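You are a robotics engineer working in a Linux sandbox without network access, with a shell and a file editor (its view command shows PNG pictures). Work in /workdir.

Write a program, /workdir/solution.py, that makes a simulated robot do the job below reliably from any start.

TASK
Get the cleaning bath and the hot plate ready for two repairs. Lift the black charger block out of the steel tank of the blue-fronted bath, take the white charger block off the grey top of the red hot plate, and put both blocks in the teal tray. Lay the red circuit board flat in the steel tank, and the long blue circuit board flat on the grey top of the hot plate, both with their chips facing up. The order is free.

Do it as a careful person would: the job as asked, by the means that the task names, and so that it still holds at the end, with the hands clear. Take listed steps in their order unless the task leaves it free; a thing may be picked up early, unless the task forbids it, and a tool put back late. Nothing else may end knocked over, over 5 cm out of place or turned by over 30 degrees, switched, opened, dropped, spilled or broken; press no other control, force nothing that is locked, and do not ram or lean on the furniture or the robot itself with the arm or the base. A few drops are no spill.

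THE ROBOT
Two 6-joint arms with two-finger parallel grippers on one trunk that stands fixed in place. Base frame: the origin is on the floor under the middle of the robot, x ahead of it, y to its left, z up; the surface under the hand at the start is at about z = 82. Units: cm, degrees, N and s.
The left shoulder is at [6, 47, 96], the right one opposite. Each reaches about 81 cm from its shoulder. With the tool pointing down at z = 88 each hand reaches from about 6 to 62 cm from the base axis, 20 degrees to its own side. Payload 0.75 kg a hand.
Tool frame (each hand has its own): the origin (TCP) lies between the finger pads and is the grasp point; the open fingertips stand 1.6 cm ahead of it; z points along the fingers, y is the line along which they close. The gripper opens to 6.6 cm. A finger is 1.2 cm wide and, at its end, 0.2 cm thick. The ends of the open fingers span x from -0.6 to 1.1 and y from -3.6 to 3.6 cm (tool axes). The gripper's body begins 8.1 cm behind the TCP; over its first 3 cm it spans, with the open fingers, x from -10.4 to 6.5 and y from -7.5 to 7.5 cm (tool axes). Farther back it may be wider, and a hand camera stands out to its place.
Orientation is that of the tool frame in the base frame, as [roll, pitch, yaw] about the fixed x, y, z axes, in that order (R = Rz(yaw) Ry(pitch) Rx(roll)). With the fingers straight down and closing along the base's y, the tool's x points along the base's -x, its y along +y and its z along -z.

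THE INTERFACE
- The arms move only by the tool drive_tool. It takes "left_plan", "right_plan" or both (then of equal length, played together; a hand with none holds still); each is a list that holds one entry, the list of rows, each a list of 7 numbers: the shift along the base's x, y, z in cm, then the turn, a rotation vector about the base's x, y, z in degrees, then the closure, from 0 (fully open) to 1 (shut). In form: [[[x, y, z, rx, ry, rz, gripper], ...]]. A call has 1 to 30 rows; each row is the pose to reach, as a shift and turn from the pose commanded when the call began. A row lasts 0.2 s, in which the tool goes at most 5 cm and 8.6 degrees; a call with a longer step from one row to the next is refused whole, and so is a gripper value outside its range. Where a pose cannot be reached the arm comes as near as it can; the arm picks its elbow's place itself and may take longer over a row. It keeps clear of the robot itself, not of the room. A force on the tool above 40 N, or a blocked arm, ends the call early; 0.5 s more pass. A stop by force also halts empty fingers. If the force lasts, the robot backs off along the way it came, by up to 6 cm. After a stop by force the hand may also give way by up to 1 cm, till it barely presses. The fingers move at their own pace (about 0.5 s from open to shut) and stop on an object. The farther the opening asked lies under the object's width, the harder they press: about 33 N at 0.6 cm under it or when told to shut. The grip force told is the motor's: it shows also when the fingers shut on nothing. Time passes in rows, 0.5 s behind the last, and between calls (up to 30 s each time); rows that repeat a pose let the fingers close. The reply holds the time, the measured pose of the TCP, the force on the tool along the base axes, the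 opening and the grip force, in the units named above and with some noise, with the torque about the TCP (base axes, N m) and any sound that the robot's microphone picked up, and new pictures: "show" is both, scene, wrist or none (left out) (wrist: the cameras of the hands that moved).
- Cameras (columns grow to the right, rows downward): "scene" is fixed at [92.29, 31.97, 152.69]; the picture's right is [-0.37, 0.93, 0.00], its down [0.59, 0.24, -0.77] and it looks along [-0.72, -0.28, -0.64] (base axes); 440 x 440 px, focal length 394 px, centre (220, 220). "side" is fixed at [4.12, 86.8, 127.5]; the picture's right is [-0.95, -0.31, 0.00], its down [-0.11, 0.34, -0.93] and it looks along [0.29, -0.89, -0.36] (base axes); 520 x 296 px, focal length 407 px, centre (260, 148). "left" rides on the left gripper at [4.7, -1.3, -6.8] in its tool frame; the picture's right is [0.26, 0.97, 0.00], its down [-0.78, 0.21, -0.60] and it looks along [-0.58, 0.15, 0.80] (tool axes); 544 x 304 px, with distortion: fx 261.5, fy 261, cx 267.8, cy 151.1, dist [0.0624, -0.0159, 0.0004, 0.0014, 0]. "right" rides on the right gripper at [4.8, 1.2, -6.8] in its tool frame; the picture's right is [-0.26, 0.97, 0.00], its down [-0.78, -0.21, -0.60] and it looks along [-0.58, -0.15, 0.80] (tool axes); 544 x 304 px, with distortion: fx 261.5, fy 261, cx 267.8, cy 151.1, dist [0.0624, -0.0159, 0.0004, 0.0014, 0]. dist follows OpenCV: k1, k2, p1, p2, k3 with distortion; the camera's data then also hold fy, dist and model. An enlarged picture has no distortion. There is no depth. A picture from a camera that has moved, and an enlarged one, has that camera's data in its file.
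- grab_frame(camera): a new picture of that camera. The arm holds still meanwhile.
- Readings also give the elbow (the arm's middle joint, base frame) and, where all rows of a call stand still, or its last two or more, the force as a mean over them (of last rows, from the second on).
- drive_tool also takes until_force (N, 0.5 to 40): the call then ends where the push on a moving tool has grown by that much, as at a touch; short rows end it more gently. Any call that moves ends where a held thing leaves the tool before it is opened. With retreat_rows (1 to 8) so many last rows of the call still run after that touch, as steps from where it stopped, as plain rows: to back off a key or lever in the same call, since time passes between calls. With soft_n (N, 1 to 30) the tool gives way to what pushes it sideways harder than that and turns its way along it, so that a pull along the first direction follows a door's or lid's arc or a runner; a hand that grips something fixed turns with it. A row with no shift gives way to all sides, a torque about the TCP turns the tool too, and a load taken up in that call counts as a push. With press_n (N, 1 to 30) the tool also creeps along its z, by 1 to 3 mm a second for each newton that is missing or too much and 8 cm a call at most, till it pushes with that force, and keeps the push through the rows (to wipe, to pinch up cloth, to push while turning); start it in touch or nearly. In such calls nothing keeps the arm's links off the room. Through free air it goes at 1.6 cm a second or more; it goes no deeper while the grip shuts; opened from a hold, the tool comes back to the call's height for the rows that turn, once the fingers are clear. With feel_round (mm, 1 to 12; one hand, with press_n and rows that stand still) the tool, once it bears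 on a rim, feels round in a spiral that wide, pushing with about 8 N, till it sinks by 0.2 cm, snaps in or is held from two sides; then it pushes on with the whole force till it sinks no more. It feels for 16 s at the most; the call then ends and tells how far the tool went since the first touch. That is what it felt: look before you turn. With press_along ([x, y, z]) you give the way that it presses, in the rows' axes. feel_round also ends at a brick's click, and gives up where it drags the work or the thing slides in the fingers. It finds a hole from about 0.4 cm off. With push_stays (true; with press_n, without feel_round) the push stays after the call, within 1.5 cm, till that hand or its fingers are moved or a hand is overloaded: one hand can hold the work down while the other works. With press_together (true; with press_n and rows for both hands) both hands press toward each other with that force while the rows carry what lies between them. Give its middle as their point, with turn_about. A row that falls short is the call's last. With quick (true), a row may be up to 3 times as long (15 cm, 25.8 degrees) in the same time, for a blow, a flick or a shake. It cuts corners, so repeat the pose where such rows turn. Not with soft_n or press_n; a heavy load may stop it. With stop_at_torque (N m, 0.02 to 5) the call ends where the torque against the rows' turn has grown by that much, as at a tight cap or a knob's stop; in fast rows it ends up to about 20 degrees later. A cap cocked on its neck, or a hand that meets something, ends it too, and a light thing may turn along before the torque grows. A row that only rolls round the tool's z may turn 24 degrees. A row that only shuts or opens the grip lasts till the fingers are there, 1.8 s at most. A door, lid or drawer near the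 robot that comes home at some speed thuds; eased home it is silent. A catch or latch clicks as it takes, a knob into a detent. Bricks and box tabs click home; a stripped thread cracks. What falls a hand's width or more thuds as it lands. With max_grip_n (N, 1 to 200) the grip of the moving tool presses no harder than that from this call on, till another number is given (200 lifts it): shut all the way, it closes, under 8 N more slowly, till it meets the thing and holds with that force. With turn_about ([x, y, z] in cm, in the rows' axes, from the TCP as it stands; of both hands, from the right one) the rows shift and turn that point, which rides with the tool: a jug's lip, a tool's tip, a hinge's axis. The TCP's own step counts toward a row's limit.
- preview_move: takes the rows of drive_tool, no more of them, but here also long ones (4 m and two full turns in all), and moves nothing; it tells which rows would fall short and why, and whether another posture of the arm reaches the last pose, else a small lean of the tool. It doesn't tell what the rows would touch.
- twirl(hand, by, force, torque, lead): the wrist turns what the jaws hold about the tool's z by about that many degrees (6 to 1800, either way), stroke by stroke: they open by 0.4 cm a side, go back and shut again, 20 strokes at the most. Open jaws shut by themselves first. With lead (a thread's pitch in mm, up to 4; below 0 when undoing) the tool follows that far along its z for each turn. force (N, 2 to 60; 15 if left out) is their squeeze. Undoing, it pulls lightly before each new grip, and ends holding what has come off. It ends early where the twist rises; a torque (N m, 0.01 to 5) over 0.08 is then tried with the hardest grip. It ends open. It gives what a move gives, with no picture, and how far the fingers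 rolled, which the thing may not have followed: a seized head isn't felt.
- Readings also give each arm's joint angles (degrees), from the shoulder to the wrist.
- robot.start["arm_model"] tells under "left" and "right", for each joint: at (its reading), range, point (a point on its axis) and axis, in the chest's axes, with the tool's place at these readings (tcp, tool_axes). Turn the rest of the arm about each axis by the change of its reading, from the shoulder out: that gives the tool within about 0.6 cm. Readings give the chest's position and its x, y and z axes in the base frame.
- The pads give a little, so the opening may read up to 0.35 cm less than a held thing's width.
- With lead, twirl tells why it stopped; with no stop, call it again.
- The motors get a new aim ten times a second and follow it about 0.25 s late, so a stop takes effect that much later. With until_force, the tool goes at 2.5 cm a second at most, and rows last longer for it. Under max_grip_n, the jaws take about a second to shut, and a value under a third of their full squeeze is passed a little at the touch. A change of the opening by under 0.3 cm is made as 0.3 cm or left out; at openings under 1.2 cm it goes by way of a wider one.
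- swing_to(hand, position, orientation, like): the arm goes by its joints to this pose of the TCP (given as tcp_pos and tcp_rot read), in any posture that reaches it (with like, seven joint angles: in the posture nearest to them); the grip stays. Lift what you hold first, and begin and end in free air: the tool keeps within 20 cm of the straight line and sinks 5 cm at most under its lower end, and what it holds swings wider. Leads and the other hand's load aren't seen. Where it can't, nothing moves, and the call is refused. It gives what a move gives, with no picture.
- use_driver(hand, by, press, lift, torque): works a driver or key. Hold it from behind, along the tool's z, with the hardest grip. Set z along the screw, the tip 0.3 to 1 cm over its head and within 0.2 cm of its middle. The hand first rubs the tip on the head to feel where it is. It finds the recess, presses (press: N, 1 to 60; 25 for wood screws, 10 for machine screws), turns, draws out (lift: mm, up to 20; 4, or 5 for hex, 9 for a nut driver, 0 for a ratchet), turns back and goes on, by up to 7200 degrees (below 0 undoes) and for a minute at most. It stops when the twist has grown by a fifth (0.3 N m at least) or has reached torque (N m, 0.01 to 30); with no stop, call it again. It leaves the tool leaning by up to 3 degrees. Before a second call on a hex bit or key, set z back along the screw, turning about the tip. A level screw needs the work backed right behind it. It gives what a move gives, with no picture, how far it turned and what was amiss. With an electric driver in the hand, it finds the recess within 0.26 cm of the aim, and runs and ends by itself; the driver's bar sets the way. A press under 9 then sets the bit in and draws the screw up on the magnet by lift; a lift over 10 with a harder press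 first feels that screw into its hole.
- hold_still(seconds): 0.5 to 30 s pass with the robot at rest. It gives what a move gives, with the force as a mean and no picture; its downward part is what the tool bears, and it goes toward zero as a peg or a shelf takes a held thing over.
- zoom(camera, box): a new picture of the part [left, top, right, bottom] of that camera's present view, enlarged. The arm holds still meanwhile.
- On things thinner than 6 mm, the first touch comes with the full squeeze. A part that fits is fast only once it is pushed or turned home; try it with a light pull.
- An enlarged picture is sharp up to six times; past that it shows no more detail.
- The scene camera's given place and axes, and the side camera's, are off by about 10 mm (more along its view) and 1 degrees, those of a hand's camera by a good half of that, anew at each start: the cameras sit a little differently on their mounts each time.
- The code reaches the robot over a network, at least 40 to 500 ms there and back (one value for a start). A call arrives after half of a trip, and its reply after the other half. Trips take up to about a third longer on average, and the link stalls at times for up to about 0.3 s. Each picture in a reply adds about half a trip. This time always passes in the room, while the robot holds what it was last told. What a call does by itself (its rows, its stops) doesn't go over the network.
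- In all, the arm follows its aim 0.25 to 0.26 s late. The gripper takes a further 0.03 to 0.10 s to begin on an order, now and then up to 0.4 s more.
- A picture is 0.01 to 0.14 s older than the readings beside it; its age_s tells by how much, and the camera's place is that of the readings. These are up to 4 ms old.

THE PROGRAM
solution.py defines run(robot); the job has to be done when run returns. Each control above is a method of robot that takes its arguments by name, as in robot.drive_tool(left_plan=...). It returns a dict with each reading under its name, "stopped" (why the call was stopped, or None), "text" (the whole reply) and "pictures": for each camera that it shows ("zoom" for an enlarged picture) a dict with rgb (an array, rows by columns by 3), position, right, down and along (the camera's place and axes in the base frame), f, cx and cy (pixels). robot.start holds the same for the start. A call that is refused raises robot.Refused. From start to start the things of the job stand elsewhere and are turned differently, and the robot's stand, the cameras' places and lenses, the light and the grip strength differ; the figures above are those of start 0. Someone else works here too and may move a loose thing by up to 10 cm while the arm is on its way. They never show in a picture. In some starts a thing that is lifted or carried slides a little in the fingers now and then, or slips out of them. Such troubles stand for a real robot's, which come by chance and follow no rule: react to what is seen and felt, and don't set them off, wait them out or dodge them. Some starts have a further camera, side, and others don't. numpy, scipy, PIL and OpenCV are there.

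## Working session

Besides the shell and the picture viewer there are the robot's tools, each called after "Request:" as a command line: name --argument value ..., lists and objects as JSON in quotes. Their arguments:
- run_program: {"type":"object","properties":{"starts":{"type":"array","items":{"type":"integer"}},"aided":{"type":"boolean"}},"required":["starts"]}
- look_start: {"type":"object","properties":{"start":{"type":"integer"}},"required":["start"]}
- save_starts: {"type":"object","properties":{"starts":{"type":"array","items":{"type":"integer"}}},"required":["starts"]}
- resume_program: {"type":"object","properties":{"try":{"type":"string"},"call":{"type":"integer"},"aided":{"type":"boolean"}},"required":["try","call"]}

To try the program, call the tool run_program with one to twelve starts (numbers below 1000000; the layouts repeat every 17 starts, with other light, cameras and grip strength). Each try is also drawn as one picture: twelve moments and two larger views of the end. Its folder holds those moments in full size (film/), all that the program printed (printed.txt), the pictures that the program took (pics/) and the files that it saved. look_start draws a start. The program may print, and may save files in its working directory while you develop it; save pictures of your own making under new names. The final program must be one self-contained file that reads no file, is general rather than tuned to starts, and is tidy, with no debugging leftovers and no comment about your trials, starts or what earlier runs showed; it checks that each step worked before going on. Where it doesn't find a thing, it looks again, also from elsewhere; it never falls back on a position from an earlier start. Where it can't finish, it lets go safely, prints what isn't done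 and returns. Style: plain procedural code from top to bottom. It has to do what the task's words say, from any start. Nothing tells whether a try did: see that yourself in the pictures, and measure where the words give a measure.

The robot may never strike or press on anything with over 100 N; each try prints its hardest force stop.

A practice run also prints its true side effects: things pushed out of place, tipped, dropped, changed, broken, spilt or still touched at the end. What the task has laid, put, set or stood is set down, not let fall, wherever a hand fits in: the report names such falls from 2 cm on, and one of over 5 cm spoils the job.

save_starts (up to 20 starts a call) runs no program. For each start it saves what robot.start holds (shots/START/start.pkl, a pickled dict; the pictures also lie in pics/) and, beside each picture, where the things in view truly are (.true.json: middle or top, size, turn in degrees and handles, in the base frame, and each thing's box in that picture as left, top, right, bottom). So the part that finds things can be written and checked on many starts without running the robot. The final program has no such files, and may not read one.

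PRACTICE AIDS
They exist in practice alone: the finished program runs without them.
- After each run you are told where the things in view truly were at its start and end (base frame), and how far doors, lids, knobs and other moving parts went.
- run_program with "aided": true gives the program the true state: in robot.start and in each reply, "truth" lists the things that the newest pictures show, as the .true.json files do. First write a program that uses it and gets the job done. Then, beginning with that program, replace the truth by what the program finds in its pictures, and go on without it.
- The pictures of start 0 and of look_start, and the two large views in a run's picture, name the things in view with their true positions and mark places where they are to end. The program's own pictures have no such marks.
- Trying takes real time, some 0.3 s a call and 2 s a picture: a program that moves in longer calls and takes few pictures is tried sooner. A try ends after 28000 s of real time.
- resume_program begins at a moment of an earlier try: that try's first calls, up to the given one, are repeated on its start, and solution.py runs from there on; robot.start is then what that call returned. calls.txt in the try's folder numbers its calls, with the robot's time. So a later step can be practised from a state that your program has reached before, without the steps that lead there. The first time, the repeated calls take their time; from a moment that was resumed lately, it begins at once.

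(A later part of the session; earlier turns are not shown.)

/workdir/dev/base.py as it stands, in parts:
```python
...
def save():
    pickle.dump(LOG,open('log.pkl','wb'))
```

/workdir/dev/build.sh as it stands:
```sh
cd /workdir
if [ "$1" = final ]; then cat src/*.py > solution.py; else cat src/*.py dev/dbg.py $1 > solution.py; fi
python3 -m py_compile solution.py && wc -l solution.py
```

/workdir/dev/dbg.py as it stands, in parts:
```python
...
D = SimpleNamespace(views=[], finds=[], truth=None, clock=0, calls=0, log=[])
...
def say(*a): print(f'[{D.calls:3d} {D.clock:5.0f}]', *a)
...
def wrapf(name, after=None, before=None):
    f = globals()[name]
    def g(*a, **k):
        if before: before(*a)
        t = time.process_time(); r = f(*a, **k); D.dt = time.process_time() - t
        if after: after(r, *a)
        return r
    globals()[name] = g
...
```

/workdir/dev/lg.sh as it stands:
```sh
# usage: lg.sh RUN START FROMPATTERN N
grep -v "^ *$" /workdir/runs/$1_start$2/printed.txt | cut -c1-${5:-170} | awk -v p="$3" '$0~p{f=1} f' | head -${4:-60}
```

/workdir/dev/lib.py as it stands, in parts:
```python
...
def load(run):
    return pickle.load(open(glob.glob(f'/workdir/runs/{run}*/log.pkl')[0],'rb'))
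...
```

View /tmp/a.png

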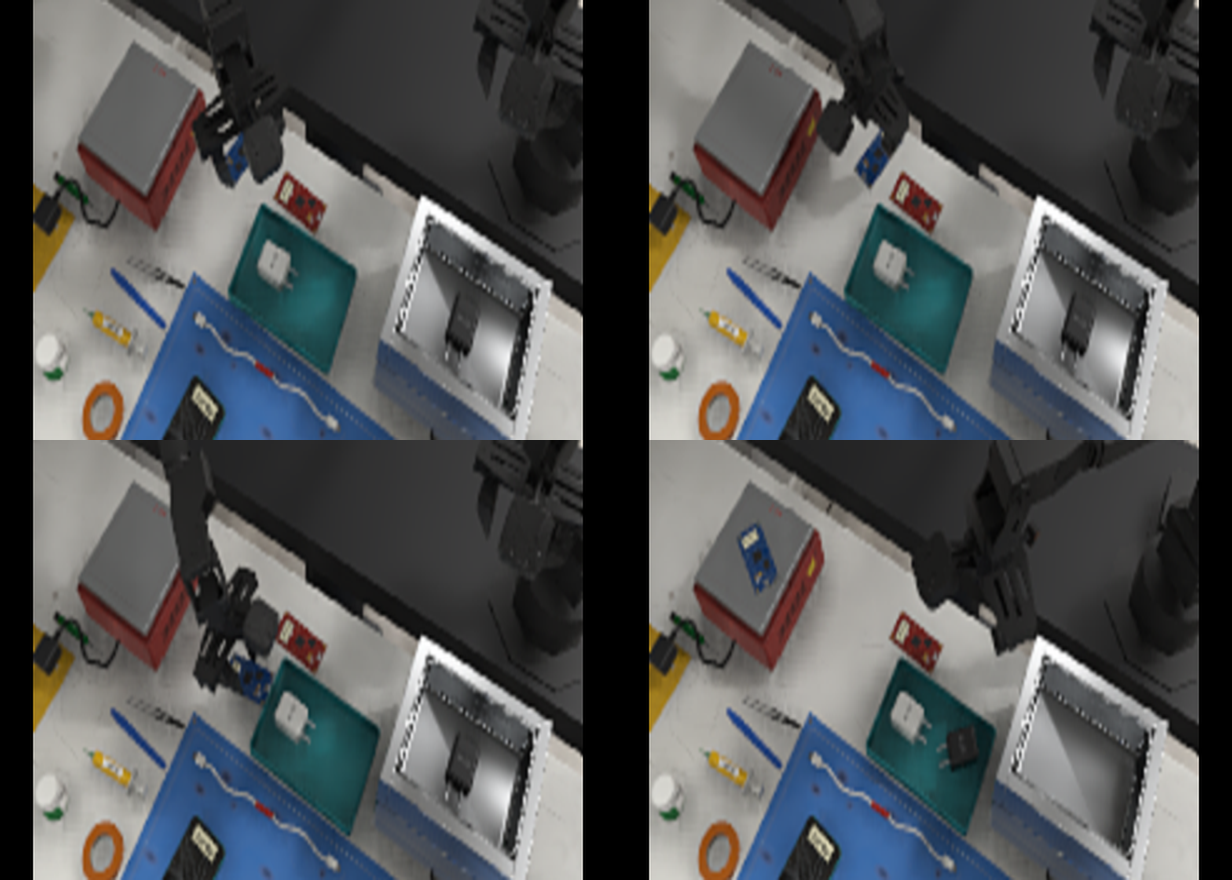

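```bash
cd /workdir/runs/019_start408; python3 -c "
from PIL import Image
ims=[Image.open('pics/'+n+'_right.png') for n in ['145','150','152','165','168','171']]
w,h=ims[0].size
o=Image.new('RGB',(w*2,h*3))
for k,i in enumerate(ims): o.paste(i,((k%2)*w,(k//2)*h))
o.save('/tmp/a.png')"; sed -n '140,170p' calls.txt | tr '\n' ';'; cd /workdir; cat > dev/x_tray.py <<'E'
def _tt(tag):
    def f(r, h, *a):
        say('   TRUTH', tag, [(x['name'][:5], x['centre'], x.get('yaw', x.get('turn'))) for x in (D.truth or []) if x['name'] in ('job tray', 'logic board')])
    return f
wrapf('look', _tt('look'))
E
sh dev/build.sh dev/x_tray.py; python3 - <<'E'
import json,glob
f=sorted(glob.glob('/workdir/shots/*/pics/*scene*.true.json'))[0]
d=json.load(open(f)); print(str(d)[:600])
E
```

```text
140 222.1 s drive_tool;141 222.2 s grab_frame;142 225.8 s drive_tool;143 227.8 s drive_tool;144 227.8 s grab_frame;145 229.9 s drive_tool;146 230.0 s grab_frame;147 231.5 s drive_tool;148 232.6 s drive_tool;149 234.0 s drive_tool;150 235.3 s drive_tool;151 236.3 s drive_tool;152 237.0 s drive_tool;153 239.6 s drive_tool;154 244.3 s drive_tool;155 245.9 s drive_tool;156 248.6 s drive_tool;157 250.0 s drive_tool;158 250.9 s drive_tool;159 251.9 s drive_tool;160 252.6 s drive_tool;161 254.8 s drive_tool;162 257.2 s drive_tool;163 258.9 s drive_tool;164 260.5 s drive_tool;165 262.8 s drive_tool;166 264.0 s drive_tool;167 264.0 s grab_frame;168 266.4 s drive_tool;169 267.6 s drive_tool;170 267.6 s grab_frame;1233 solution.py
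{'time_s': 0.0, 'things': [{'name': 'wall charger', 'centre': [36.6, 38.1, 92.5], 'size': [4.0, 5.2, 2.6], 'yaw': -92.0, 'tilt': 2, 'foot_top_z': [91.1, 93.9], 'box': [345, 291, 372, 322]}, {'name': 'job tray', 'centre': [42.0, 10.5, 83.4], 'size': [13.0, 20.0, 2.5], 'yaw': 2.0, 'tilt': 1, 'foot_top_z': [82.0, 84.7], 'box': [155, 277, 265, 356]}, {'name': 'wall charger', 'centre': [42.3, -25.5, 92.5], 'size': [4.0, 5.2, 2.6], 'yaw': -34.0, 'tilt': 0, 'foot_top_z': [91.2, 93.8], 'box': [48, 227, 73, 253]}, {'name': 'logic board', 'centre': [31.4, 6.2, 82.2], 'size': [4.6, 9.6, 0.5], 'yaw': 177.
```

View /tmp/a.png

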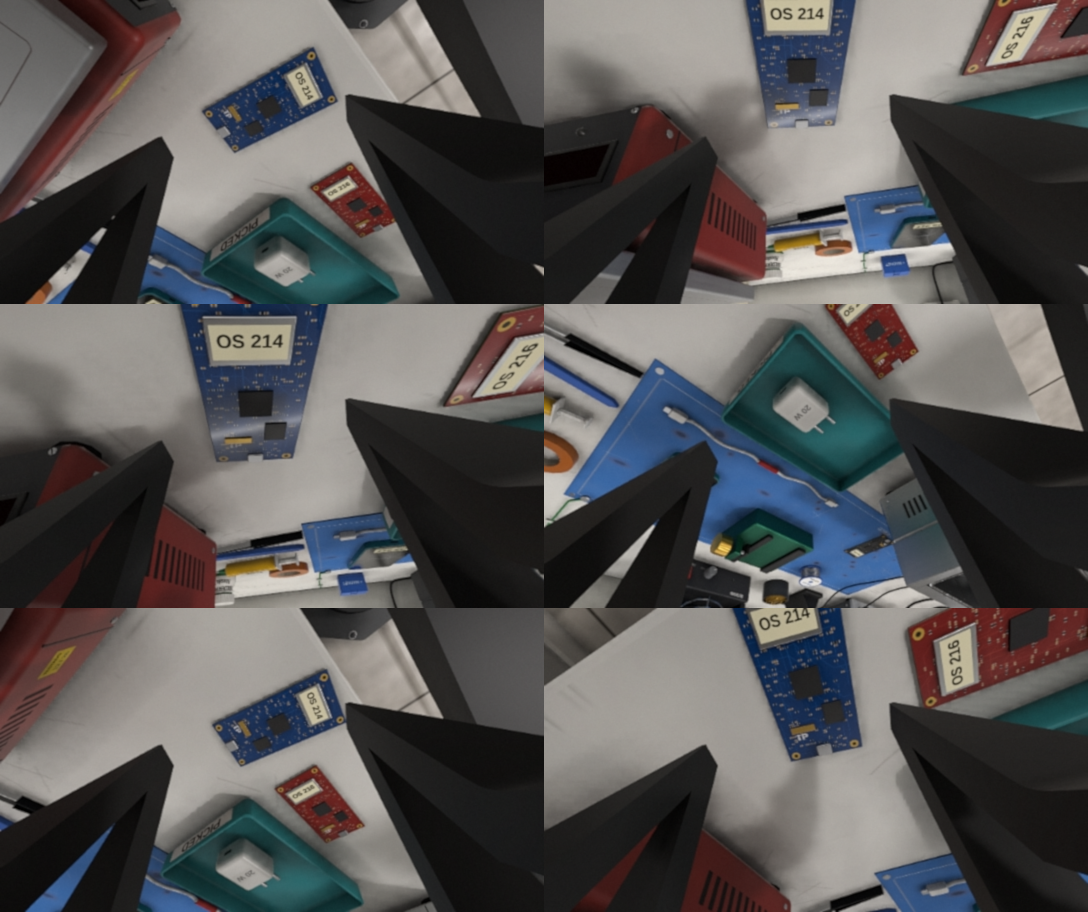

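Request:
run_program --starts '[408]' --aided true

```text
start 408: the program ran to its end; ended at 522 s after 341 calls; force stops 0; side effects: none; picture: runs/020_start408/film.png
truly, at the start (base frame, cm): wall charger middle [36.6, 38.1, 92.5], turned -92.0 degrees; job tray middle [42.0, 10.5, 83.4], turned 1.0 degrees; wall charger middle [42.3, -25.5, 92.5], turned -34.0 degrees; logic board middle [31.4, 6.2, 82.2], turned 177.0 degrees; ultrasonic bath tank top [36.7, 38.0, 91.2], turned -90.0 degrees; logic board middle [30.5, -7.5, 82.2], turned 76.0 degrees; preheater plate top [39.0, -24.0, 91.2], turned -90.0 degrees; preheater middle [39.0, -24.0, 86.6], turned -90.0 degrees; preheater heat dial middle [28.9, -24.3, 85.6], turned to 0.0 degrees (shut 0.0, open 240.0); ultrasonic bath stop button middle [27.8, 30.4, 87.0], slid to -0.0 (shut 0.0, open 0.3); ultrasonic bath start button middle [27.8, 34.0, 87.0], slid to -0.0 (shut 0.0, open 0.3); preheater power switch middle [29.6, -30.5, 86.0], turned to -12.0 degrees (shut -12.0, open 12.0); tweezers middle [52.0, -13.0, 82.4], turned -80.0 degrees; mended lead right plug middle [53.0, -2.6, 82.6], turned -88.0 degrees; ultrasonic bath middle [36.8, 38.0, 89.3], turned -90.0 degrees; pry tool middle [56.0, -13.9, 82.3], turned -94.0 degrees
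truly, at the end (base frame, cm): wall charger middle [42.9, 15.9, 83.8], turned -142.0 degrees; job tray middle [43.1, 11.8, 83.4], turned -2.0 degrees; wall charger middle [42.2, 6.5, 83.8], turned -1.0 degrees; logic board middle [35.7, 38.7, 91.4], turned -89.0 degrees; ultrasonic bath tank top [36.7, 38.1, 91.2], turned -90.0 degrees; logic board middle [39.1, -23.6, 91.4], turned 110.0 degrees; preheater plate top [39.0, -24.0, 91.2], turned -90.0 degrees; ultrasonic bath start button middle [27.8, 34.0, 87.0], slid to -0.0 (shut 0.0, open 0.3); ultrasonic bath time dial middle [27.0, 39.0, 86.5], turned to 120.0 degrees (shut 0.0, open 240.0); ultrasonic bath stop button middle [27.8, 30.4, 87.0], slid to -0.0 (shut 0.0, open 0.3); ultrasonic bath middle [36.7, 38.1, 89.3], turned -90.0 degrees; preheater power switch middle [29.6, -30.5, 86.0], turned to -12.0 degrees (shut -12.0, open 12.0); preheater heat dial middle [28.9, -24.3, 85.6], turned to 0.0 degrees (shut 0.0, open 240.0); preheater middle [39.0, -24.0, 86.6], turned -90.0 degrees; ultrasonic bath cord middle [43.8, 48.0, 83.2]; ultrasonic bath plug middle [43.1, 57.0, 84.1], turned -87.0 degrees
truly, parts that move: preheater heat dial turns from 0 (shut) to 240 (open) degrees: 0 at the start, 0 to 0 on the way, 0 at the end; ultrasonic bath stop button slides from 0 (shut) to 3 (open) mm: -0 at the start, -0 to -0 on the way, -0 at the end; ultrasonic bath start button slides from 0 (shut) to 3 (open) mm: -0 at the start, -0 to -0 on the way, -0 at the end; preheater power switch turns from -12 (shut) to 12 (open) degrees: -12 at the start, -12 to -12 on the way, -12 at the end; ultrasonic bath time dial turns from 0 (shut) to 240 (open) degrees: 120 at the start, 120 to 120 on the way, 120 at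 the end; board holder screw knob turns from 0 (shut) to 630 (open) degrees: 0 at the start, 0 to 0 on the way, 0 at the end
                                                                                                                                                                                                                                                                                                                                                                                                                                                                                                                                                                                                                                                                                                                                                                                                                                                                                                                                                                                                                                                                                                                                                                                                                                                                                                                                                                                                                                                                                                                                                                                                                                                                                                                                                                                                                                                                                                                                                                                                                                                                                                                                                                                                                                                                                                                                        ['white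 charger:ok', 'slid', '!: the held thing left the tool', 'blue board:ok', 'moved? black charger', 'slid', 'black charger:ok', 'slid', 'red board:ok', 'white charger:ok', 'blue board:ok', 'black charger:ok', 'red board:ok'] 341 calls 74 pictures
```

```bash
cd /workdir; cat > solution.py <<'E'
import numpy as np
from PIL import Image
def run(robot):
    s = robot.start
    print({k: s[k] for k in ('clock','right_tcp_pos','right_tcp_rot','right_force','right_finger_gap','stopped') if k in s})
    for cam in ('scene', 'right', 'side'):
        r = robot.grab_frame(camera=cam)
        print(cam, [(x['name'][:5], x['centre'], x['yaw'], x['tilt']) for x in r['truth'] if x['name'] in ('job tray', 'logic board')])
E
```

```text
(no output)
```

Request:
resume_program --try "019_start408" --call 153 --aided true

```text
start 408: the program ran to its end; ended at 240 s after 3 calls; force stops 0; side effects: board solder job is still touched; picture: runs/021_start408/film.png
truly, at the start (base frame, cm): wall charger middle [36.6, 38.1, 92.5], turned -92.0 degrees; job tray middle [42.0, 10.5, 83.4], turned 1.0 degrees; wall charger middle [42.3, -25.5, 92.5], turned -34.0 degrees; logic board middle [31.4, 6.2, 82.2], turned 177.0 degrees; ultrasonic bath tank top [36.7, 38.0, 91.2], turned -90.0 degrees; logic board middle [30.5, -7.5, 82.2], turned 76.0 degrees; preheater plate top [39.0, -24.0, 91.2], turned -90.0 degrees; preheater middle [39.0, -24.0, 86.6], turned -90.0 degrees; preheater heat dial middle [28.9, -24.3, 85.6], turned to 0.0 degrees (shut 0.0, open 240.0); ultrasonic bath stop button middle [27.8, 30.4, 87.0], slid to -0.0 (shut 0.0, open 0.3); ultrasonic bath start button middle [27.8, 34.0, 87.0], slid to -0.0 (shut 0.0, open 0.3); preheater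 power switch middle [29.6, -30.5, 86.0], turned to -12.0 degrees (shut -12.0, open 12.0); tweezers middle [52.0, -13.0, 82.4], turned -80.0 degrees; mended lead right plug middle [53.0, -2.6, 82.6], turned -88.0 degrees; ultrasonic bath middle [36.8, 38.0, 89.3], turned -90.0 degrees; pry tool middle [56.0, -13.9, 82.3], turned -94.0 degrees
truly, at the end (base frame, cm): wall charger middle [36.6, 38.1, 92.5], turned -92.0 degrees; job tray middle [41.9, 10.4, 83.4], turned 2.0 degrees; wall charger middle [41.5, 6.3, 83.8], turned 1.0 degrees; logic board middle [31.4, 6.2, 82.2], turned 177.0 degrees; ultrasonic bath tank top [36.7, 38.0, 91.2], turned -90.0 degrees; logic board middle [28.9, -3.9, 82.2], turned 77.0 degrees; preheater plate top [39.0, -24.0, 91.2], turned -90.0 degrees; preheater middle [39.0, -24.0, 86.6], turned -90.0 degrees; mended lead right plug middle [53.0, -2.6, 82.6], turned -88.0 degrees; tweezers middle [52.0, -13.0, 82.4], turned -80.0 degrees; mended lead right half middle [52.9, 3.6, 82.4]; ultrasonic bath start button middle [27.8, 34.0, 87.0], slid to -0.0 (shut 0.0, open 0.3); ultrasonic bath time dial middle [27.0, 39.0, 86.5], turned to 120.0 degrees (shut 0.0, open 240.0); ultrasonic bath stop button middle [27.8, 30.4, 87.0], slid to -0.0 (shut 0.0, open 0.3); ultrasonic bath middle [36.8, 38.0, 89.3], turned -90.0 degrees; sleeved splice middle [52.5, 10.5, 82.6], turned -88.0 degrees
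truly, parts that move: preheater heat dial turns from 0 (shut) to 240 (open) degrees: 0 at the start, 0 to 0 on the way, 0 at the end; ultrasonic bath stop button slides from 0 (shut) to 3 (open) mm: -0 at the start, -0 to -0 on the way, -0 at the end; ultrasonic bath start button slides from 0 (shut) to 3 (open) mm: -0 at the start, -0 to -0 on the way, -0 at the end; preheater power switch turns from -12 (shut) to 12 (open) degrees: -12 at the start, -12 to -12 on the way, -12 at the end; ultrasonic bath time dial turns from 0 (shut) to 240 (open) degrees: 120 at the start, 120 to 120 on the way, 120 at the end
{'clock': 239.6, 'right_tcp_pos': [29.47, -4.02, 83.56], 'right_tcp_rot': [180.0, 2.4, 164.5], 'right_force': [-2.0, -2.3, 14.4], 'right_finger_gap': 4.49, 'stopped': None}
scene [('job t', [41.9, 10.4, 83.4], 2.0, 1), ('logic', [31.4, 6.2, 82.2], 177.0, 0), ('logic', [28.8, -3.9, 82.2], 77.0, 0)]
right [('job t', [41.9, 10.4, 83.4], 2.0, 1), ('logic', [31.4, 6.2, 82.2], 177.0, 0), ('logic', [28.9, -3.9, 82.2], 77.0, 0)]
side [('job t', [41.9, 10.4, 83.4], 2.0, 1), ('logic', [31.4, 6.2, 82.2], 177.0, 0), ('logic', [28.9, -3.9, 82.2], 77.0, 0)]
```

Request:
resume_program --try "019_start408" --call 155 --aided true

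```text
start 408: the program ran to its end; ended at 247 s after 3 calls; force stops 0; side effects: board solder job doesn't lie flat; picture: runs/022_start408/film.png
truly, at the start (base frame, cm): wall charger middle [36.6, 38.1, 92.5], turned -92.0 degrees; job tray middle [42.0, 10.5, 83.4], turned 1.0 degrees; wall charger middle [42.3, -25.5, 92.5], turned -34.0 degrees; logic board middle [31.4, 6.2, 82.2], turned 177.0 degrees; ultrasonic bath tank top [36.7, 38.0, 91.2], turned -90.0 degrees; logic board middle [30.5, -7.5, 82.2], turned 76.0 degrees; preheater plate top [39.0, -24.0, 91.2], turned -90.0 degrees; preheater middle [39.0, -24.0, 86.6], turned -90.0 degrees; preheater heat dial middle [28.9, -24.3, 85.6], turned to 0.0 degrees (shut 0.0, open 240.0); ultrasonic bath stop button middle [27.8, 30.4, 87.0], slid to -0.0 (shut 0.0, open 0.3); ultrasonic bath start button middle [27.8, 34.0, 87.0], slid to -0.0 (shut 0.0, open 0.3); preheater power switch middle [29.6, -30.5, 86.0], turned to -12.0 degrees (shut -12.0, open 12.0); tweezers middle [52.0, -13.0, 82.4], turned -80.0 degrees; mended lead right plug middle [53.0, -2.6, 82.6], turned -88.0 degrees; ultrasonic bath middle [36.8, 38.0, 89.3], turned -90.0 degrees; pry tool middle [56.0, -13.9, 82.3], turned -94.0 degrees
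truly, at the end (base frame, cm): wall charger middle [36.6, 38.1, 92.5], turned -92.0 degrees; job tray middle [42.0, 10.5, 83.4], turned 1.0 degrees; wall charger middle [41.6, 6.3, 83.8], turned 1.0 degrees; logic board middle [31.4, 6.2, 82.2], turned 177.0 degrees; ultrasonic bath tank top [36.7, 38.0, 91.2], turned -90.0 degrees; logic board middle [41.0, -2.9, 83.7], turned -180.0 degrees; preheater plate top [39.0, -24.0, 91.2], turned -90.0 degrees; mended lead right plug middle [53.0, -2.6, 82.6], turned -88.0 degrees; mended lead right half middle [52.9, 3.6, 82.4]; tweezers middle [52.0, -13.0, 82.4], turned -80.0 degrees; sleeved splice middle [52.5, 10.5, 82.6], turned -88.0 degrees; pry tool middle [56.0, -13.9, 82.3], turned -94.0 degrees; preheater middle [39.0, -24.0, 86.6], turned -90.0 degrees; mended lead left half middle [52.1, 17.3, 82.4]; flux syringe middle [60.9, -13.8, 82.9], turned -84.0 degrees; preheater heat dial middle [28.9, -24.3, 85.6], turned to 0.0 degrees (shut 0.0, open 240.0)
truly, parts that move: preheater heat dial turns from 0 (shut) to 240 (open) degrees: 0 at the start, 0 to 0 on the way, 0 at the end; ultrasonic bath stop button slides from 0 (shut) to 3 (open) mm: -0 at the start, -0 to -0 on the way, -0 at the end; ultrasonic bath start button slides from 0 (shut) to 3 (open) mm: -0 at the start, -0 to -0 on the way, -0 at the end; preheater power switch turns from -12 (shut) to 12 (open) degrees: -12 at the start, -12 to -12 on the way, -12 at the end; ultrasonic bath time dial turns from 0 (shut) to 240 (open) degrees: 120 at the start, 120 to 120 on the way, 120 at the end
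{'clock': 246.9, 'right_tcp_pos': [41.08, -2.13, 86.36], 'right_tcp_rot': [177.7, 17.9, -89.1], 'right_force': [-3.7, -4.8, -0.9], 'right_finger_gap': 5.69, 'stopped': None}
scene [('job t', [42.0, 10.5, 83.4], 1.0, 1), ('logic', [31.4, 6.2, 82.2], 177.0, 0), ('logic', [41.0, -2.9, 83.7], -179.0, 18)]
right [('job t', [42.0, 10.5, 83.4], 1.0, 1), ('logic', [31.4, 6.2, 82.2], 177.0, 0), ('logic', [41.0, -2.9, 83.7], -179.0, 18)]
side [('job t', [42.0, 10.5, 83.4], 1.0, 1), ('logic', [31.4, 6.2, 82.2], 177.0, 0), ('logic', [41.0, -2.9, 83.7], -180.0, 18)]
```

Request:
resume_program --try "019_start408" --call 160 --aided true

```text
start 408: the program ran to its end; ended at 254 s after 3 calls; force stops 1, the hardest at 40 N; side effects: board solder job is still touched; board solder job doesn't lie flat; picture: runs/023_start408/film.png
truly, at the start (base frame, cm): wall charger middle [36.6, 38.1, 92.5], turned -92.0 degrees; job tray middle [42.0, 10.5, 83.4], turned 1.0 degrees; wall charger middle [42.3, -25.5, 92.5], turned -34.0 degrees; logic board middle [31.4, 6.2, 82.2], turned 177.0 degrees; ultrasonic bath tank top [36.7, 38.0, 91.2], turned -90.0 degrees; logic board middle [30.5, -7.5, 82.2], turned 76.0 degrees; preheater plate top [39.0, -24.0, 91.2], turned -90.0 degrees; preheater middle [39.0, -24.0, 86.6], turned -90.0 degrees; preheater heat dial middle [28.9, -24.3, 85.6], turned to 0.0 degrees (shut 0.0, open 240.0); ultrasonic bath stop button middle [27.8, 30.4, 87.0], slid to -0.0 (shut 0.0, open 0.3); ultrasonic bath start button middle [27.8, 34.0, 87.0], slid to -0.0 (shut 0.0, open 0.3); preheater power switch middle [29.6, -30.5, 86.0], turned to -12.0 degrees (shut -12.0, open 12.0); tweezers middle [52.0, -13.0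, 82.4], turned -80.0 degrees; mended lead right plug middle [53.0, -2.6, 82.6], turned -88.0 degrees; ultrasonic bath middle [36.8, 38.0, 89.3], turned -90.0 degrees; pry tool middle [56.0, -13.9, 82.3], turned -94.0 degrees
truly, at the end (base frame, cm): wall charger middle [36.6, 38.1, 92.5], turned -92.0 degrees; job tray middle [42.4, 11.0, 83.4], turned -1.0 degrees; wall charger middle [41.7, 6.8, 83.8], turned -2.0 degrees; logic board middle [31.4, 6.2, 82.2], turned 177.0 degrees; ultrasonic bath tank top [36.7, 38.0, 91.2], turned -90.0 degrees; logic board middle [41.2, -2.5, 83.7], turned 176.0 degrees; preheater plate top [39.0, -24.0, 91.2], turned -90.0 degrees; mended lead right plug middle [53.0, -2.6, 82.6], turned -88.0 degrees; mended lead right half middle [52.9, 3.6, 82.4]; tweezers middle [52.0, -13.0, 82.4], turned -80.0 degrees; sleeved splice middle [52.5, 10.5, 82.6], turned -88.0 degrees; pry tool middle [56.0, -13.9, 82.3], turned -94.0 degrees; mended lead left half middle [52.1, 17.3, 82.4]; flux syringe middle [60.9, -13.8, 82.9], turned -84.0 degrees; preheater middle [39.0, -24.0, 86.6], turned -90.0 degrees; phone middle [66.0, 3.0, 82.7], turned -96.0 degrees
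truly, parts that move: preheater heat dial turns from 0 (shut) to 240 (open) degrees: 0 at the start, 0 to 0 on the way, 0 at the end; ultrasonic bath stop button slides from 0 (shut) to 3 (open) mm: -0 at the start, -0 to -0 on the way, -0 at the end; ultrasonic bath start button slides from 0 (shut) to 3 (open) mm: -0 at the start, -0 to -0 on the way, -0 at the end; preheater power switch turns from -12 (shut) to 12 (open) degrees: -12 at the start, -12 to -12 on the way, -12 at the end; ultrasonic bath time dial turns from 0 (shut) to 240 (open) degrees: 120 at the start, 120 to 120 on the way, 120 at the end
{'clock': 253.7, 'right_tcp_pos': [42.84, -1.68, 85.55], 'right_tcp_rot': [-179.9, 21.5, -80.0], 'right_force': [-2.6, -2.6, 1.4], 'right_finger_gap': 5.67, 'stopped': None}
scene [('job t', [42.4, 11.0, 83.4], -1.0, 1), ('logic', [31.4, 6.2, 82.2], 177.0, 0), ('logic', [41.2, -2.5, 83.7], 176.0, 18)]
right [('job t', [42.4, 11.0, 83.4], -1.0, 1), ('logic', [31.4, 6.2, 82.2], 177.0, 0), ('logic', [41.2, -2.5, 83.7], 176.0, 18)]
side [('job t', [42.4, 11.0, 83.4], -1.0, 1), ('logic', [31.4, 6.2, 82.2], 177.0, 0), ('logic', [41.2, -2.5, 83.7], 176.0, 18)]
```

Request:
resume_program --try "019_start408" --call 164 --aided true

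```text
start 408: the program ran to its end; ended at 261 s after 3 calls; force stops 0; side effects: board solder job doesn't lie flat; picture: runs/024_start408/film.png
truly, at the start (base frame, cm): wall charger middle [36.6, 38.1, 92.5], turned -92.0 degrees; job tray middle [42.0, 10.5, 83.4], turned 1.0 degrees; wall charger middle [42.3, -25.5, 92.5], turned -34.0 degrees; logic board middle [31.4, 6.2, 82.2], turned 177.0 degrees; ultrasonic bath tank top [36.7, 38.0, 91.2], turned -90.0 degrees; logic board middle [30.5, -7.5, 82.2], turned 76.0 degrees; preheater plate top [39.0, -24.0, 91.2], turned -90.0 degrees; preheater middle [39.0, -24.0, 86.6], turned -90.0 degrees; preheater heat dial middle [28.9, -24.3, 85.6], turned to 0.0 degrees (shut 0.0, open 240.0); ultrasonic bath stop button middle [27.8, 30.4, 87.0], slid to -0.0 (shut 0.0, open 0.3); ultrasonic bath start button middle [27.8, 34.0, 87.0], slid to -0.0 (shut 0.0, open 0.3); preheater power switch middle [29.6, -30.5, 86.0], turned to -12.0 degrees (shut -12.0, open 12.0); tweezers middle [52.0, -13.0, 82.4], turned -80.0 degrees; mended lead right plug middle [53.0, -2.6, 82.6], turned -88.0 degrees; ultrasonic bath middle [36.8, 38.0, 89.3], turned -90.0 degrees; pry tool middle [56.0, -13.9, 82.3], turned -94.0 degrees
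truly, at the end (base frame, cm): wall charger middle [36.6, 38.1, 92.5], turned -92.0 degrees; job tray middle [42.7, 11.2, 83.4], turned 0.0 degrees; wall charger middle [41.9, 7.0, 83.8], turned -1.0 degrees; logic board middle [31.4, 6.2, 82.2], turned 177.0 degrees; ultrasonic bath tank top [36.7, 38.0, 91.2], turned -90.0 degrees; logic board middle [41.6, -2.4, 83.7], turned 177.0 degrees; preheater plate top [39.0, -24.0, 91.2], turned -90.0 degrees; mended lead right plug middle [53.0, -2.6, 82.6], turned -88.0 degrees; mended lead right half middle [52.9, 3.6, 82.4]; tweezers middle [52.0, -13.0, 82.4], turned -80.0 degrees; sleeved splice middle [52.5, 10.5, 82.6], turned -88.0 degrees; pry tool middle [56.0, -13.9, 82.3], turned -94.0 degrees; preheater middle [39.0, -24.0, 86.6], turned -90.0 degrees; mended lead left half middle [52.1, 17.3, 82.4]; flux syringe middle [60.9, -13.8, 82.9], turned -84.0 degrees; phone middle [66.0, 3.0, 82.7], turned -96.0 degrees
truly, parts that move: preheater heat dial turns from 0 (shut) to 240 (open) degrees: 0 at the start, 0 to 0 on the way, 0 at the end; ultrasonic bath stop button slides from 0 (shut) to 3 (open) mm: -0 at the start, -0 to -0 on the way, -0 at the end; ultrasonic bath start button slides from 0 (shut) to 3 (open) mm: -0 at the start, -0 to -0 on the way, -0 at the end; preheater power switch turns from -12 (shut) to 12 (open) degrees: -12 at the start, -12 to -12 on the way, -12 at the end
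{'clock': 260.5, 'right_tcp_pos': [42.77, -1.79, 90.65], 'right_tcp_rot': [177.9, 19.6, -80.8], 'right_force': [-4.5, -4.3, -8.5], 'right_finger_gap': 6.58, 'stopped': None}
scene [('job t', [42.7, 11.2, 83.4], 0.0, 1), ('logic', [31.4, 6.2, 82.2], 177.0, 0), ('logic', [41.6, -2.4, 83.7], 177.0, 18)]
right [('job t', [42.7, 11.2, 83.4], 0.0, 1), ('logic', [31.4, 6.2, 82.2], 177.0, 0), ('logic', [41.6, -2.4, 83.7], 177.0, 18)]
side [('job t', [42.7, 11.2, 83.4], 0.0, 1), ('logic', [31.4, 6.2, 82.2], 177.0, 0), ('logic', [41.6, -2.4, 83.7], 177.0, 18)]
```

```bash
cd /workdir/runs/019_start408; python3 -c "
from PIL import Image
ims=[Image.open('pics/'+n+'_right.png') for n in ['174','197','200','203','207','209']]
w,h=ims[0].size
o=Image.new('RGB',(w*2,h*3))
for k,i in enumerate(ims): o.paste(i,((k%2)*w,(k//2)*h))
o.save('/tmp/a.png')"; sed -n '176,206p' calls.txt | tr '\n' ';'
```

```text
176 278.2 s grab_frame;177 280.3 s drive_tool;178 280.4 s grab_frame;179 281.6 s drive_tool;180 282.8 s drive_tool;181 284.1 s drive_tool;182 285.1 s drive_tool;183 285.8 s drive_tool;184 288.0 s drive_tool;185 290.4 s drive_tool;186 291.5 s drive_tool;187 293.0 s drive_tool;188 294.2 s drive_tool;189 295.5 s drive_tool;190 296.6 s drive_tool;191 297.5 s drive_tool;192 298.3 s drive_tool;193 300.4 s drive_tool;194 304.8 s drive_tool;195 306.0 s drive_tool;196 306.9 s drive_tool;197 307.9 s drive_tool;198 308.6 s drive_tool;199 310.0 s drive_tool;200 311.7 s drive_tool;201 313.3 s drive_tool;202 315.0 s drive_tool;203 316.2 s drive_tool;204 316.2 s grab_frame;205 319.0 s drive_tool;206 319.1 s grab_frame;
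```

View /tmp/a.png

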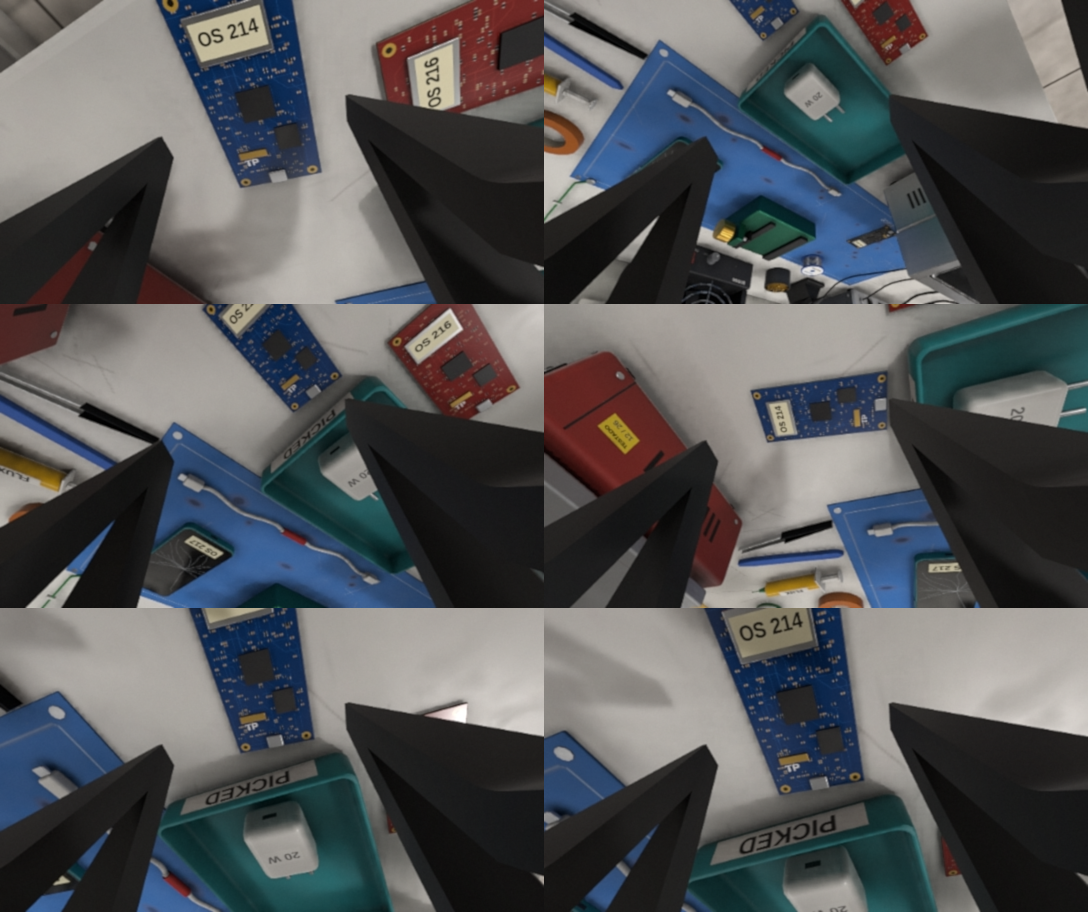

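```bash
cd /workdir; sh dev/lg.sh 020 408 "prop" 22 210; grep -h "flaws 4" runs/020_start408/printed.txt; cat dev/slips.py
```

```text
[151   236] prop (40.0,-2.5,83.7|-86) (40.0,-2.4,83.7|94) from (28.1,-4.3,82.8|-14)
[152   239] !! TEXT ['stopped in row 13 (right hand): the held thing left the tool; the commanded pose is now the measured one']
blue board: the right hand fell short of its aim (stopped in row 13 (right hand): the held thing left the tool; the commanded pose is now the measured one)
[153   241]     opening 5.6 gap 5.56 0.1 (34.4,-4.0,84.8|48)
[155   244]     opening 6.6 gap 6.55 0.0 (34.3,-4.2,89.4|48)
[155   244] let go
[156   246]     travel right (33.0,-1.5,104.0|59) -> (33.0,-1.5,104.0|59) err [ 0.25  0.05  0.37  0.46 -0.12 -0.25] gap 6.55
[158   247]    TRUTH look [('job t', [41.7, 10.2, 83.4], 4.0), ('logic', [31.4, 6.2, 82.2], 177.0), ('logic', [33.3, -4.7, 82.2], 129.0)]
[158   247]   find tray v[39] r14 0.78/0.82 (40.3,10.3,82.0|4) rise 0.8 0.4s
[159   250]     travel right (32.0,-7.6,95.0|57) -> (32.0,-7.6,95.0|57) err [ 0.15  0.32 -0.71 -0.77  0.72 -0.09] gap 6.55
[161   251]    TRUTH look [('job t', [41.7, 10.2, 83.4], 4.0), ('logic', [31.4, 6.2, 82.2], 177.0), ('logic', [33.3, -4.7, 82.2], 129.0)]
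[161   251]   find blue board v[40] r14 0.84/0.75 (32.1,-4.9,82.0|-143) rise 0.8 0.3s
[162   254]     travel right (27.8,-4.8,95.0|-2) -> (27.8,-4.8,95.0|-2) err [ 0.23 -0.13 -1.34 -2.34  0.01  0.24] gap 6.55
[164   255]    TRUTH look [('job t', [41.7, 10.2, 83.4], 4.0), ('logic', [31.4, 6.2, 82.2], 177.0), ('logic', [33.3, -4.7, 82.2], 129.0)]
[164   255]   find blue board v[41] r14 0.92/0.97 (32.1,-4.6,82.0|-142) rise 0.8 0.3s
[164   255] grip 0.5 (array([0., 0., 0.]), np.float64(180.0), np.float64(0.0)) 6.6 0.0s
[165   258]     travel right (32.1,-4.6,90.3|38) -> (32.1,-4.6,90.3|38) err [ 0.01  0.04  0.72  0.4  -0.75 -0.24] gap 6.55
[166   260]     steer (32.1,-4.6,87.8|38) err [ 0.2   0.28  0.34  0.19 -0.2  -0.08] F [2.5, 4.4, 7.0]
[167   260]    TRUTH look [('job t', [41.7, 10.2, 83.4], 4.0), ('logic', [31.4, 6.2, 82.2], 177.0), ('logic', [33.3, -4.7, 82.2], 129.0)]
[167   260]   find blue board v[42] r1.4 0.71/0.68 (32.1,-4.7,82.0|-142) rise 0.8 0.1s
[168   262]     steer (32.1,-4.7,85.5|38) err [ 0.03 -0.   -0.1  -0.15  0.01 -0.16] F [3.0, 4.3, 6.3]
[169   262]    TRUTH look [('job t', [41.7, 10.2, 83.4], 4.0), ('logic', [31.4, 6.2, 82.2], 177.0), ('logic', [33.3, -4.7, 82.2], 129.0)]
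[ 29    42]   flaws 4 1.1 [-0.01 -0.09 -0.02 -0.27  1.05  0.58  0.21 -0.19 -0.04  0.56 -0.07  0.05  0.02]
[ 70   108]   flaws 4 2.1 [-0.19 -2.47  2.17  2.54 -0.41 -1.6   0.24  0.27  0.09  0.59  0.07 -0.12 -0.05]
import pickle,sys,glob,re
exec(open('/workdir/dev/off.py').read())
for f in sorted(glob.glob(f'/workdir/runs/{sys.argv[1]}_start*/views.pkl')):
    d=pickle.load(open(f,'rb')); prev=None
    for c,r,kw in d['log']:
        h=list(kw)[0].split('_')[0]
        if r['stopped'] and 'left the tool' in r['stopped']:
            rows=np.array(kw[h+'_plan'][0]); row=int(re.findall(r'stopped in row (\d+)',r['text'])[0]); p0=np.array(prev[h+'_tcp_pos'])
            nxt=[v for v in d['views'] if v.call>c][0]
            tr=[(t['centre'],t['tilt'],t['yaw']) for t in nxt.truth if t['name']=='logic board' and t['centre'][0]<54]
            print(f.split('/')[-2],c,h,'row',row,'/',len(rows),'from',p0.round(0),'at',(p0+rows[row-1,:3]).round(0),'rest',np.round(r[h+'_tcp_pos'],0),round(r[h+'_tcp_rot'][2]-180),[l[7:] for l in r['text'].split('\n') if 'heard' in l],tr[:2])
        prev=r
```

```bash
cd /workdir; ls runs | cut -d_ -f1 | uniq -c | tr '\n' ' '; echo; for r in 012 013 014 016 017 018 020; do for f in runs/${r}_start*/printed.txt; do grep -v "^ *$" $f | awk -v f=$f '/\] prop /{p=NR; pl=$0} /!! TEXT.*left the tool/{ if (p && NR-p<4) {print f, pl; print "      ", substr($0,1,70); n=NR} } n && NR>n && NR<=n+2 {print "      ", substr($0,1,130)}'; done; done; grep -l "missed" runs/01[2-9]*/printed.txt | xargs grep -c "missed"; echo; cat runs/01[2-8]*/printed.txt | grep -c "\] prop "
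```

```text
      1 002       1 003       1 004       1 005       1 006       6 007       4 008       8 009      12 010       6 011       6 012       8 013      12 014      12 015      12 016       6 017       6 018      12 019       1 020       1 021       1 022       1 023       1 024 
runs/013_start2/printed.txt [248   400] prop (32.7,6.8,83.7|180) (32.8,6.8,83.7|-0) from (28.4,7.2,82.0|-72)
       [249   403] !! TEXT ['stopped in row 10 (left hand): the held thing le
       [250   406]     opening 5.7 gap 5.73 0.0 (30.7,7.4,84.4|-31)
       [252   414]     steer (32.7,6.8,83.1|-0) err [-0.16  0.06  0.08  0.49  0.71 -0.22] F [-6.4, 16.3, 1.4]
runs/014_start102/printed.txt [159   267] prop (40.5,-1.5,83.7|-90) (40.5,-1.5,83.7|90) from (27.9,-4.4,82.8|-15)
       [160   271] !! TEXT ['stopped in row 13 (right hand): the held thing l
       blue board: the right hand fell short of its aim (stopped in row 13 (right hand): the held thing left the tool; the commanded pose
       [161   272]     opening 5.6 gap 5.63 0.1 (35.0,-3.2,85.7|48)
runs/014_start105/printed.txt [204   327] prop (31.8,4.7,83.7|-1) (32.3,4.7,83.9|-1) from (26.9,3.8,82.1|-90)
       [205   329] !! TEXT ['stopped in row 8 (left hand): the held thing lef
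       red board: the left hand fell short of its aim (stopped in row 8 (left hand): the held thing left the tool; the commanded pose is 
       [206   331]     opening 5.6 gap 5.63 0.1 (28.7,4.5,84.1|-57)
runs/016_start202/printed.txt [162   272] prop (38.4,-12.9,83.7|-90) (38.4,-13.7,83.4|90) from (28.3,-13.5,82.6|-4)
       [163   275] !! TEXT ['stopped in row 15 (right hand): the held thing l
       blue board: the right hand fell short of its aim (stopped in row 15 (right hand): the held thing left the tool; the commanded pose
       [164   277]     opening 5.6 gap 5.64 0.0 (35.8,-13.7,85.1|67)
runs/016_start203/printed.txt [208   330] prop (37.6,7.3,83.7|-1) (37.7,7.3,83.7|179) from (31.9,13.7,82.4|-100)
       [209   335] !! TEXT ['stopped in row 18 (left hand): the held thing le
       [210   337]     opening 5.7 gap 5.72 0.0 (37.6,7.7,85.2|180)
       [211   338]     steer (37.6,7.3,83.5|179) err [ 0.27 -0.25  1.19 -0.75 -0.7  -0.29] F [2.7, -8.5, 14.5]
runs/016_start210/printed.txt [228   387] prop (31.8,6.9,83.7|180) (31.9,6.9,83.7|-0) from (27.1,9.7,82.5|29)
       [229   390] !! TEXT ['stopped in row 10 (left hand): the held thing le
       [230   392]     opening 5.7 gap 5.72 0.0 (31.8,7.2,85.9|1)
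       [231   394]     steer (31.8,6.9,83.6|-0) err [ 0.18 -0.35  1.16 -1.16 -0.81 -0.12] F [-1.2, -1.2, 10.3]
runs/018_start315/printed.txt [350   650] prop (35.6,5.8,83.7|180) (34.7,5.8,83.4|180) from (31.6,9.5,82.6|-134)
       [351   654] !! TEXT ['stopped in row 13 (left hand): the held thing le
       [352   656]     opening 5.7 gap 5.71 0.0 (34.7,6.0,84.8|-179)
       [353   658]     steer (35.6,5.8,83.7|180) err [-0.15 -0.36  1.02 -0.83 -0.49  0.01] F [1.1, -5.9, 8.5]
runs/020_start408/printed.txt [151   236] prop (40.0,-2.5,83.7|-86) (40.0,-2.4,83.7|94) from (28.1,-4.3,82.8|-14)
       [152   239] !! TEXT ['stopped in row 13 (right hand): the held thing l
       blue board: the right hand fell short of its aim (stopped in row 13 (right hand): the held thing left the tool; the commanded pose
       [153   241]     opening 5.6 gap 5.56 0.1 (34.4,-4.0,84.8|48)
runs/013_start12/printed.txt:2
runs/013_start2/printed.txt:1
runs/014_start101/printed.txt:3
runs/016_start203/printed.txt:1
runs/016_start210/printed.txt:1
runs/016_start211/printed.txt:2
runs/017_start300/printed.txt:7
runs/017_start303/printed.txt:5
runs/017_start304/printed.txt:3
runs/017_start305/printed.txt:6
runs/018_start315/printed.txt:1
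runs/019_start408/printed.txt:2

83
```

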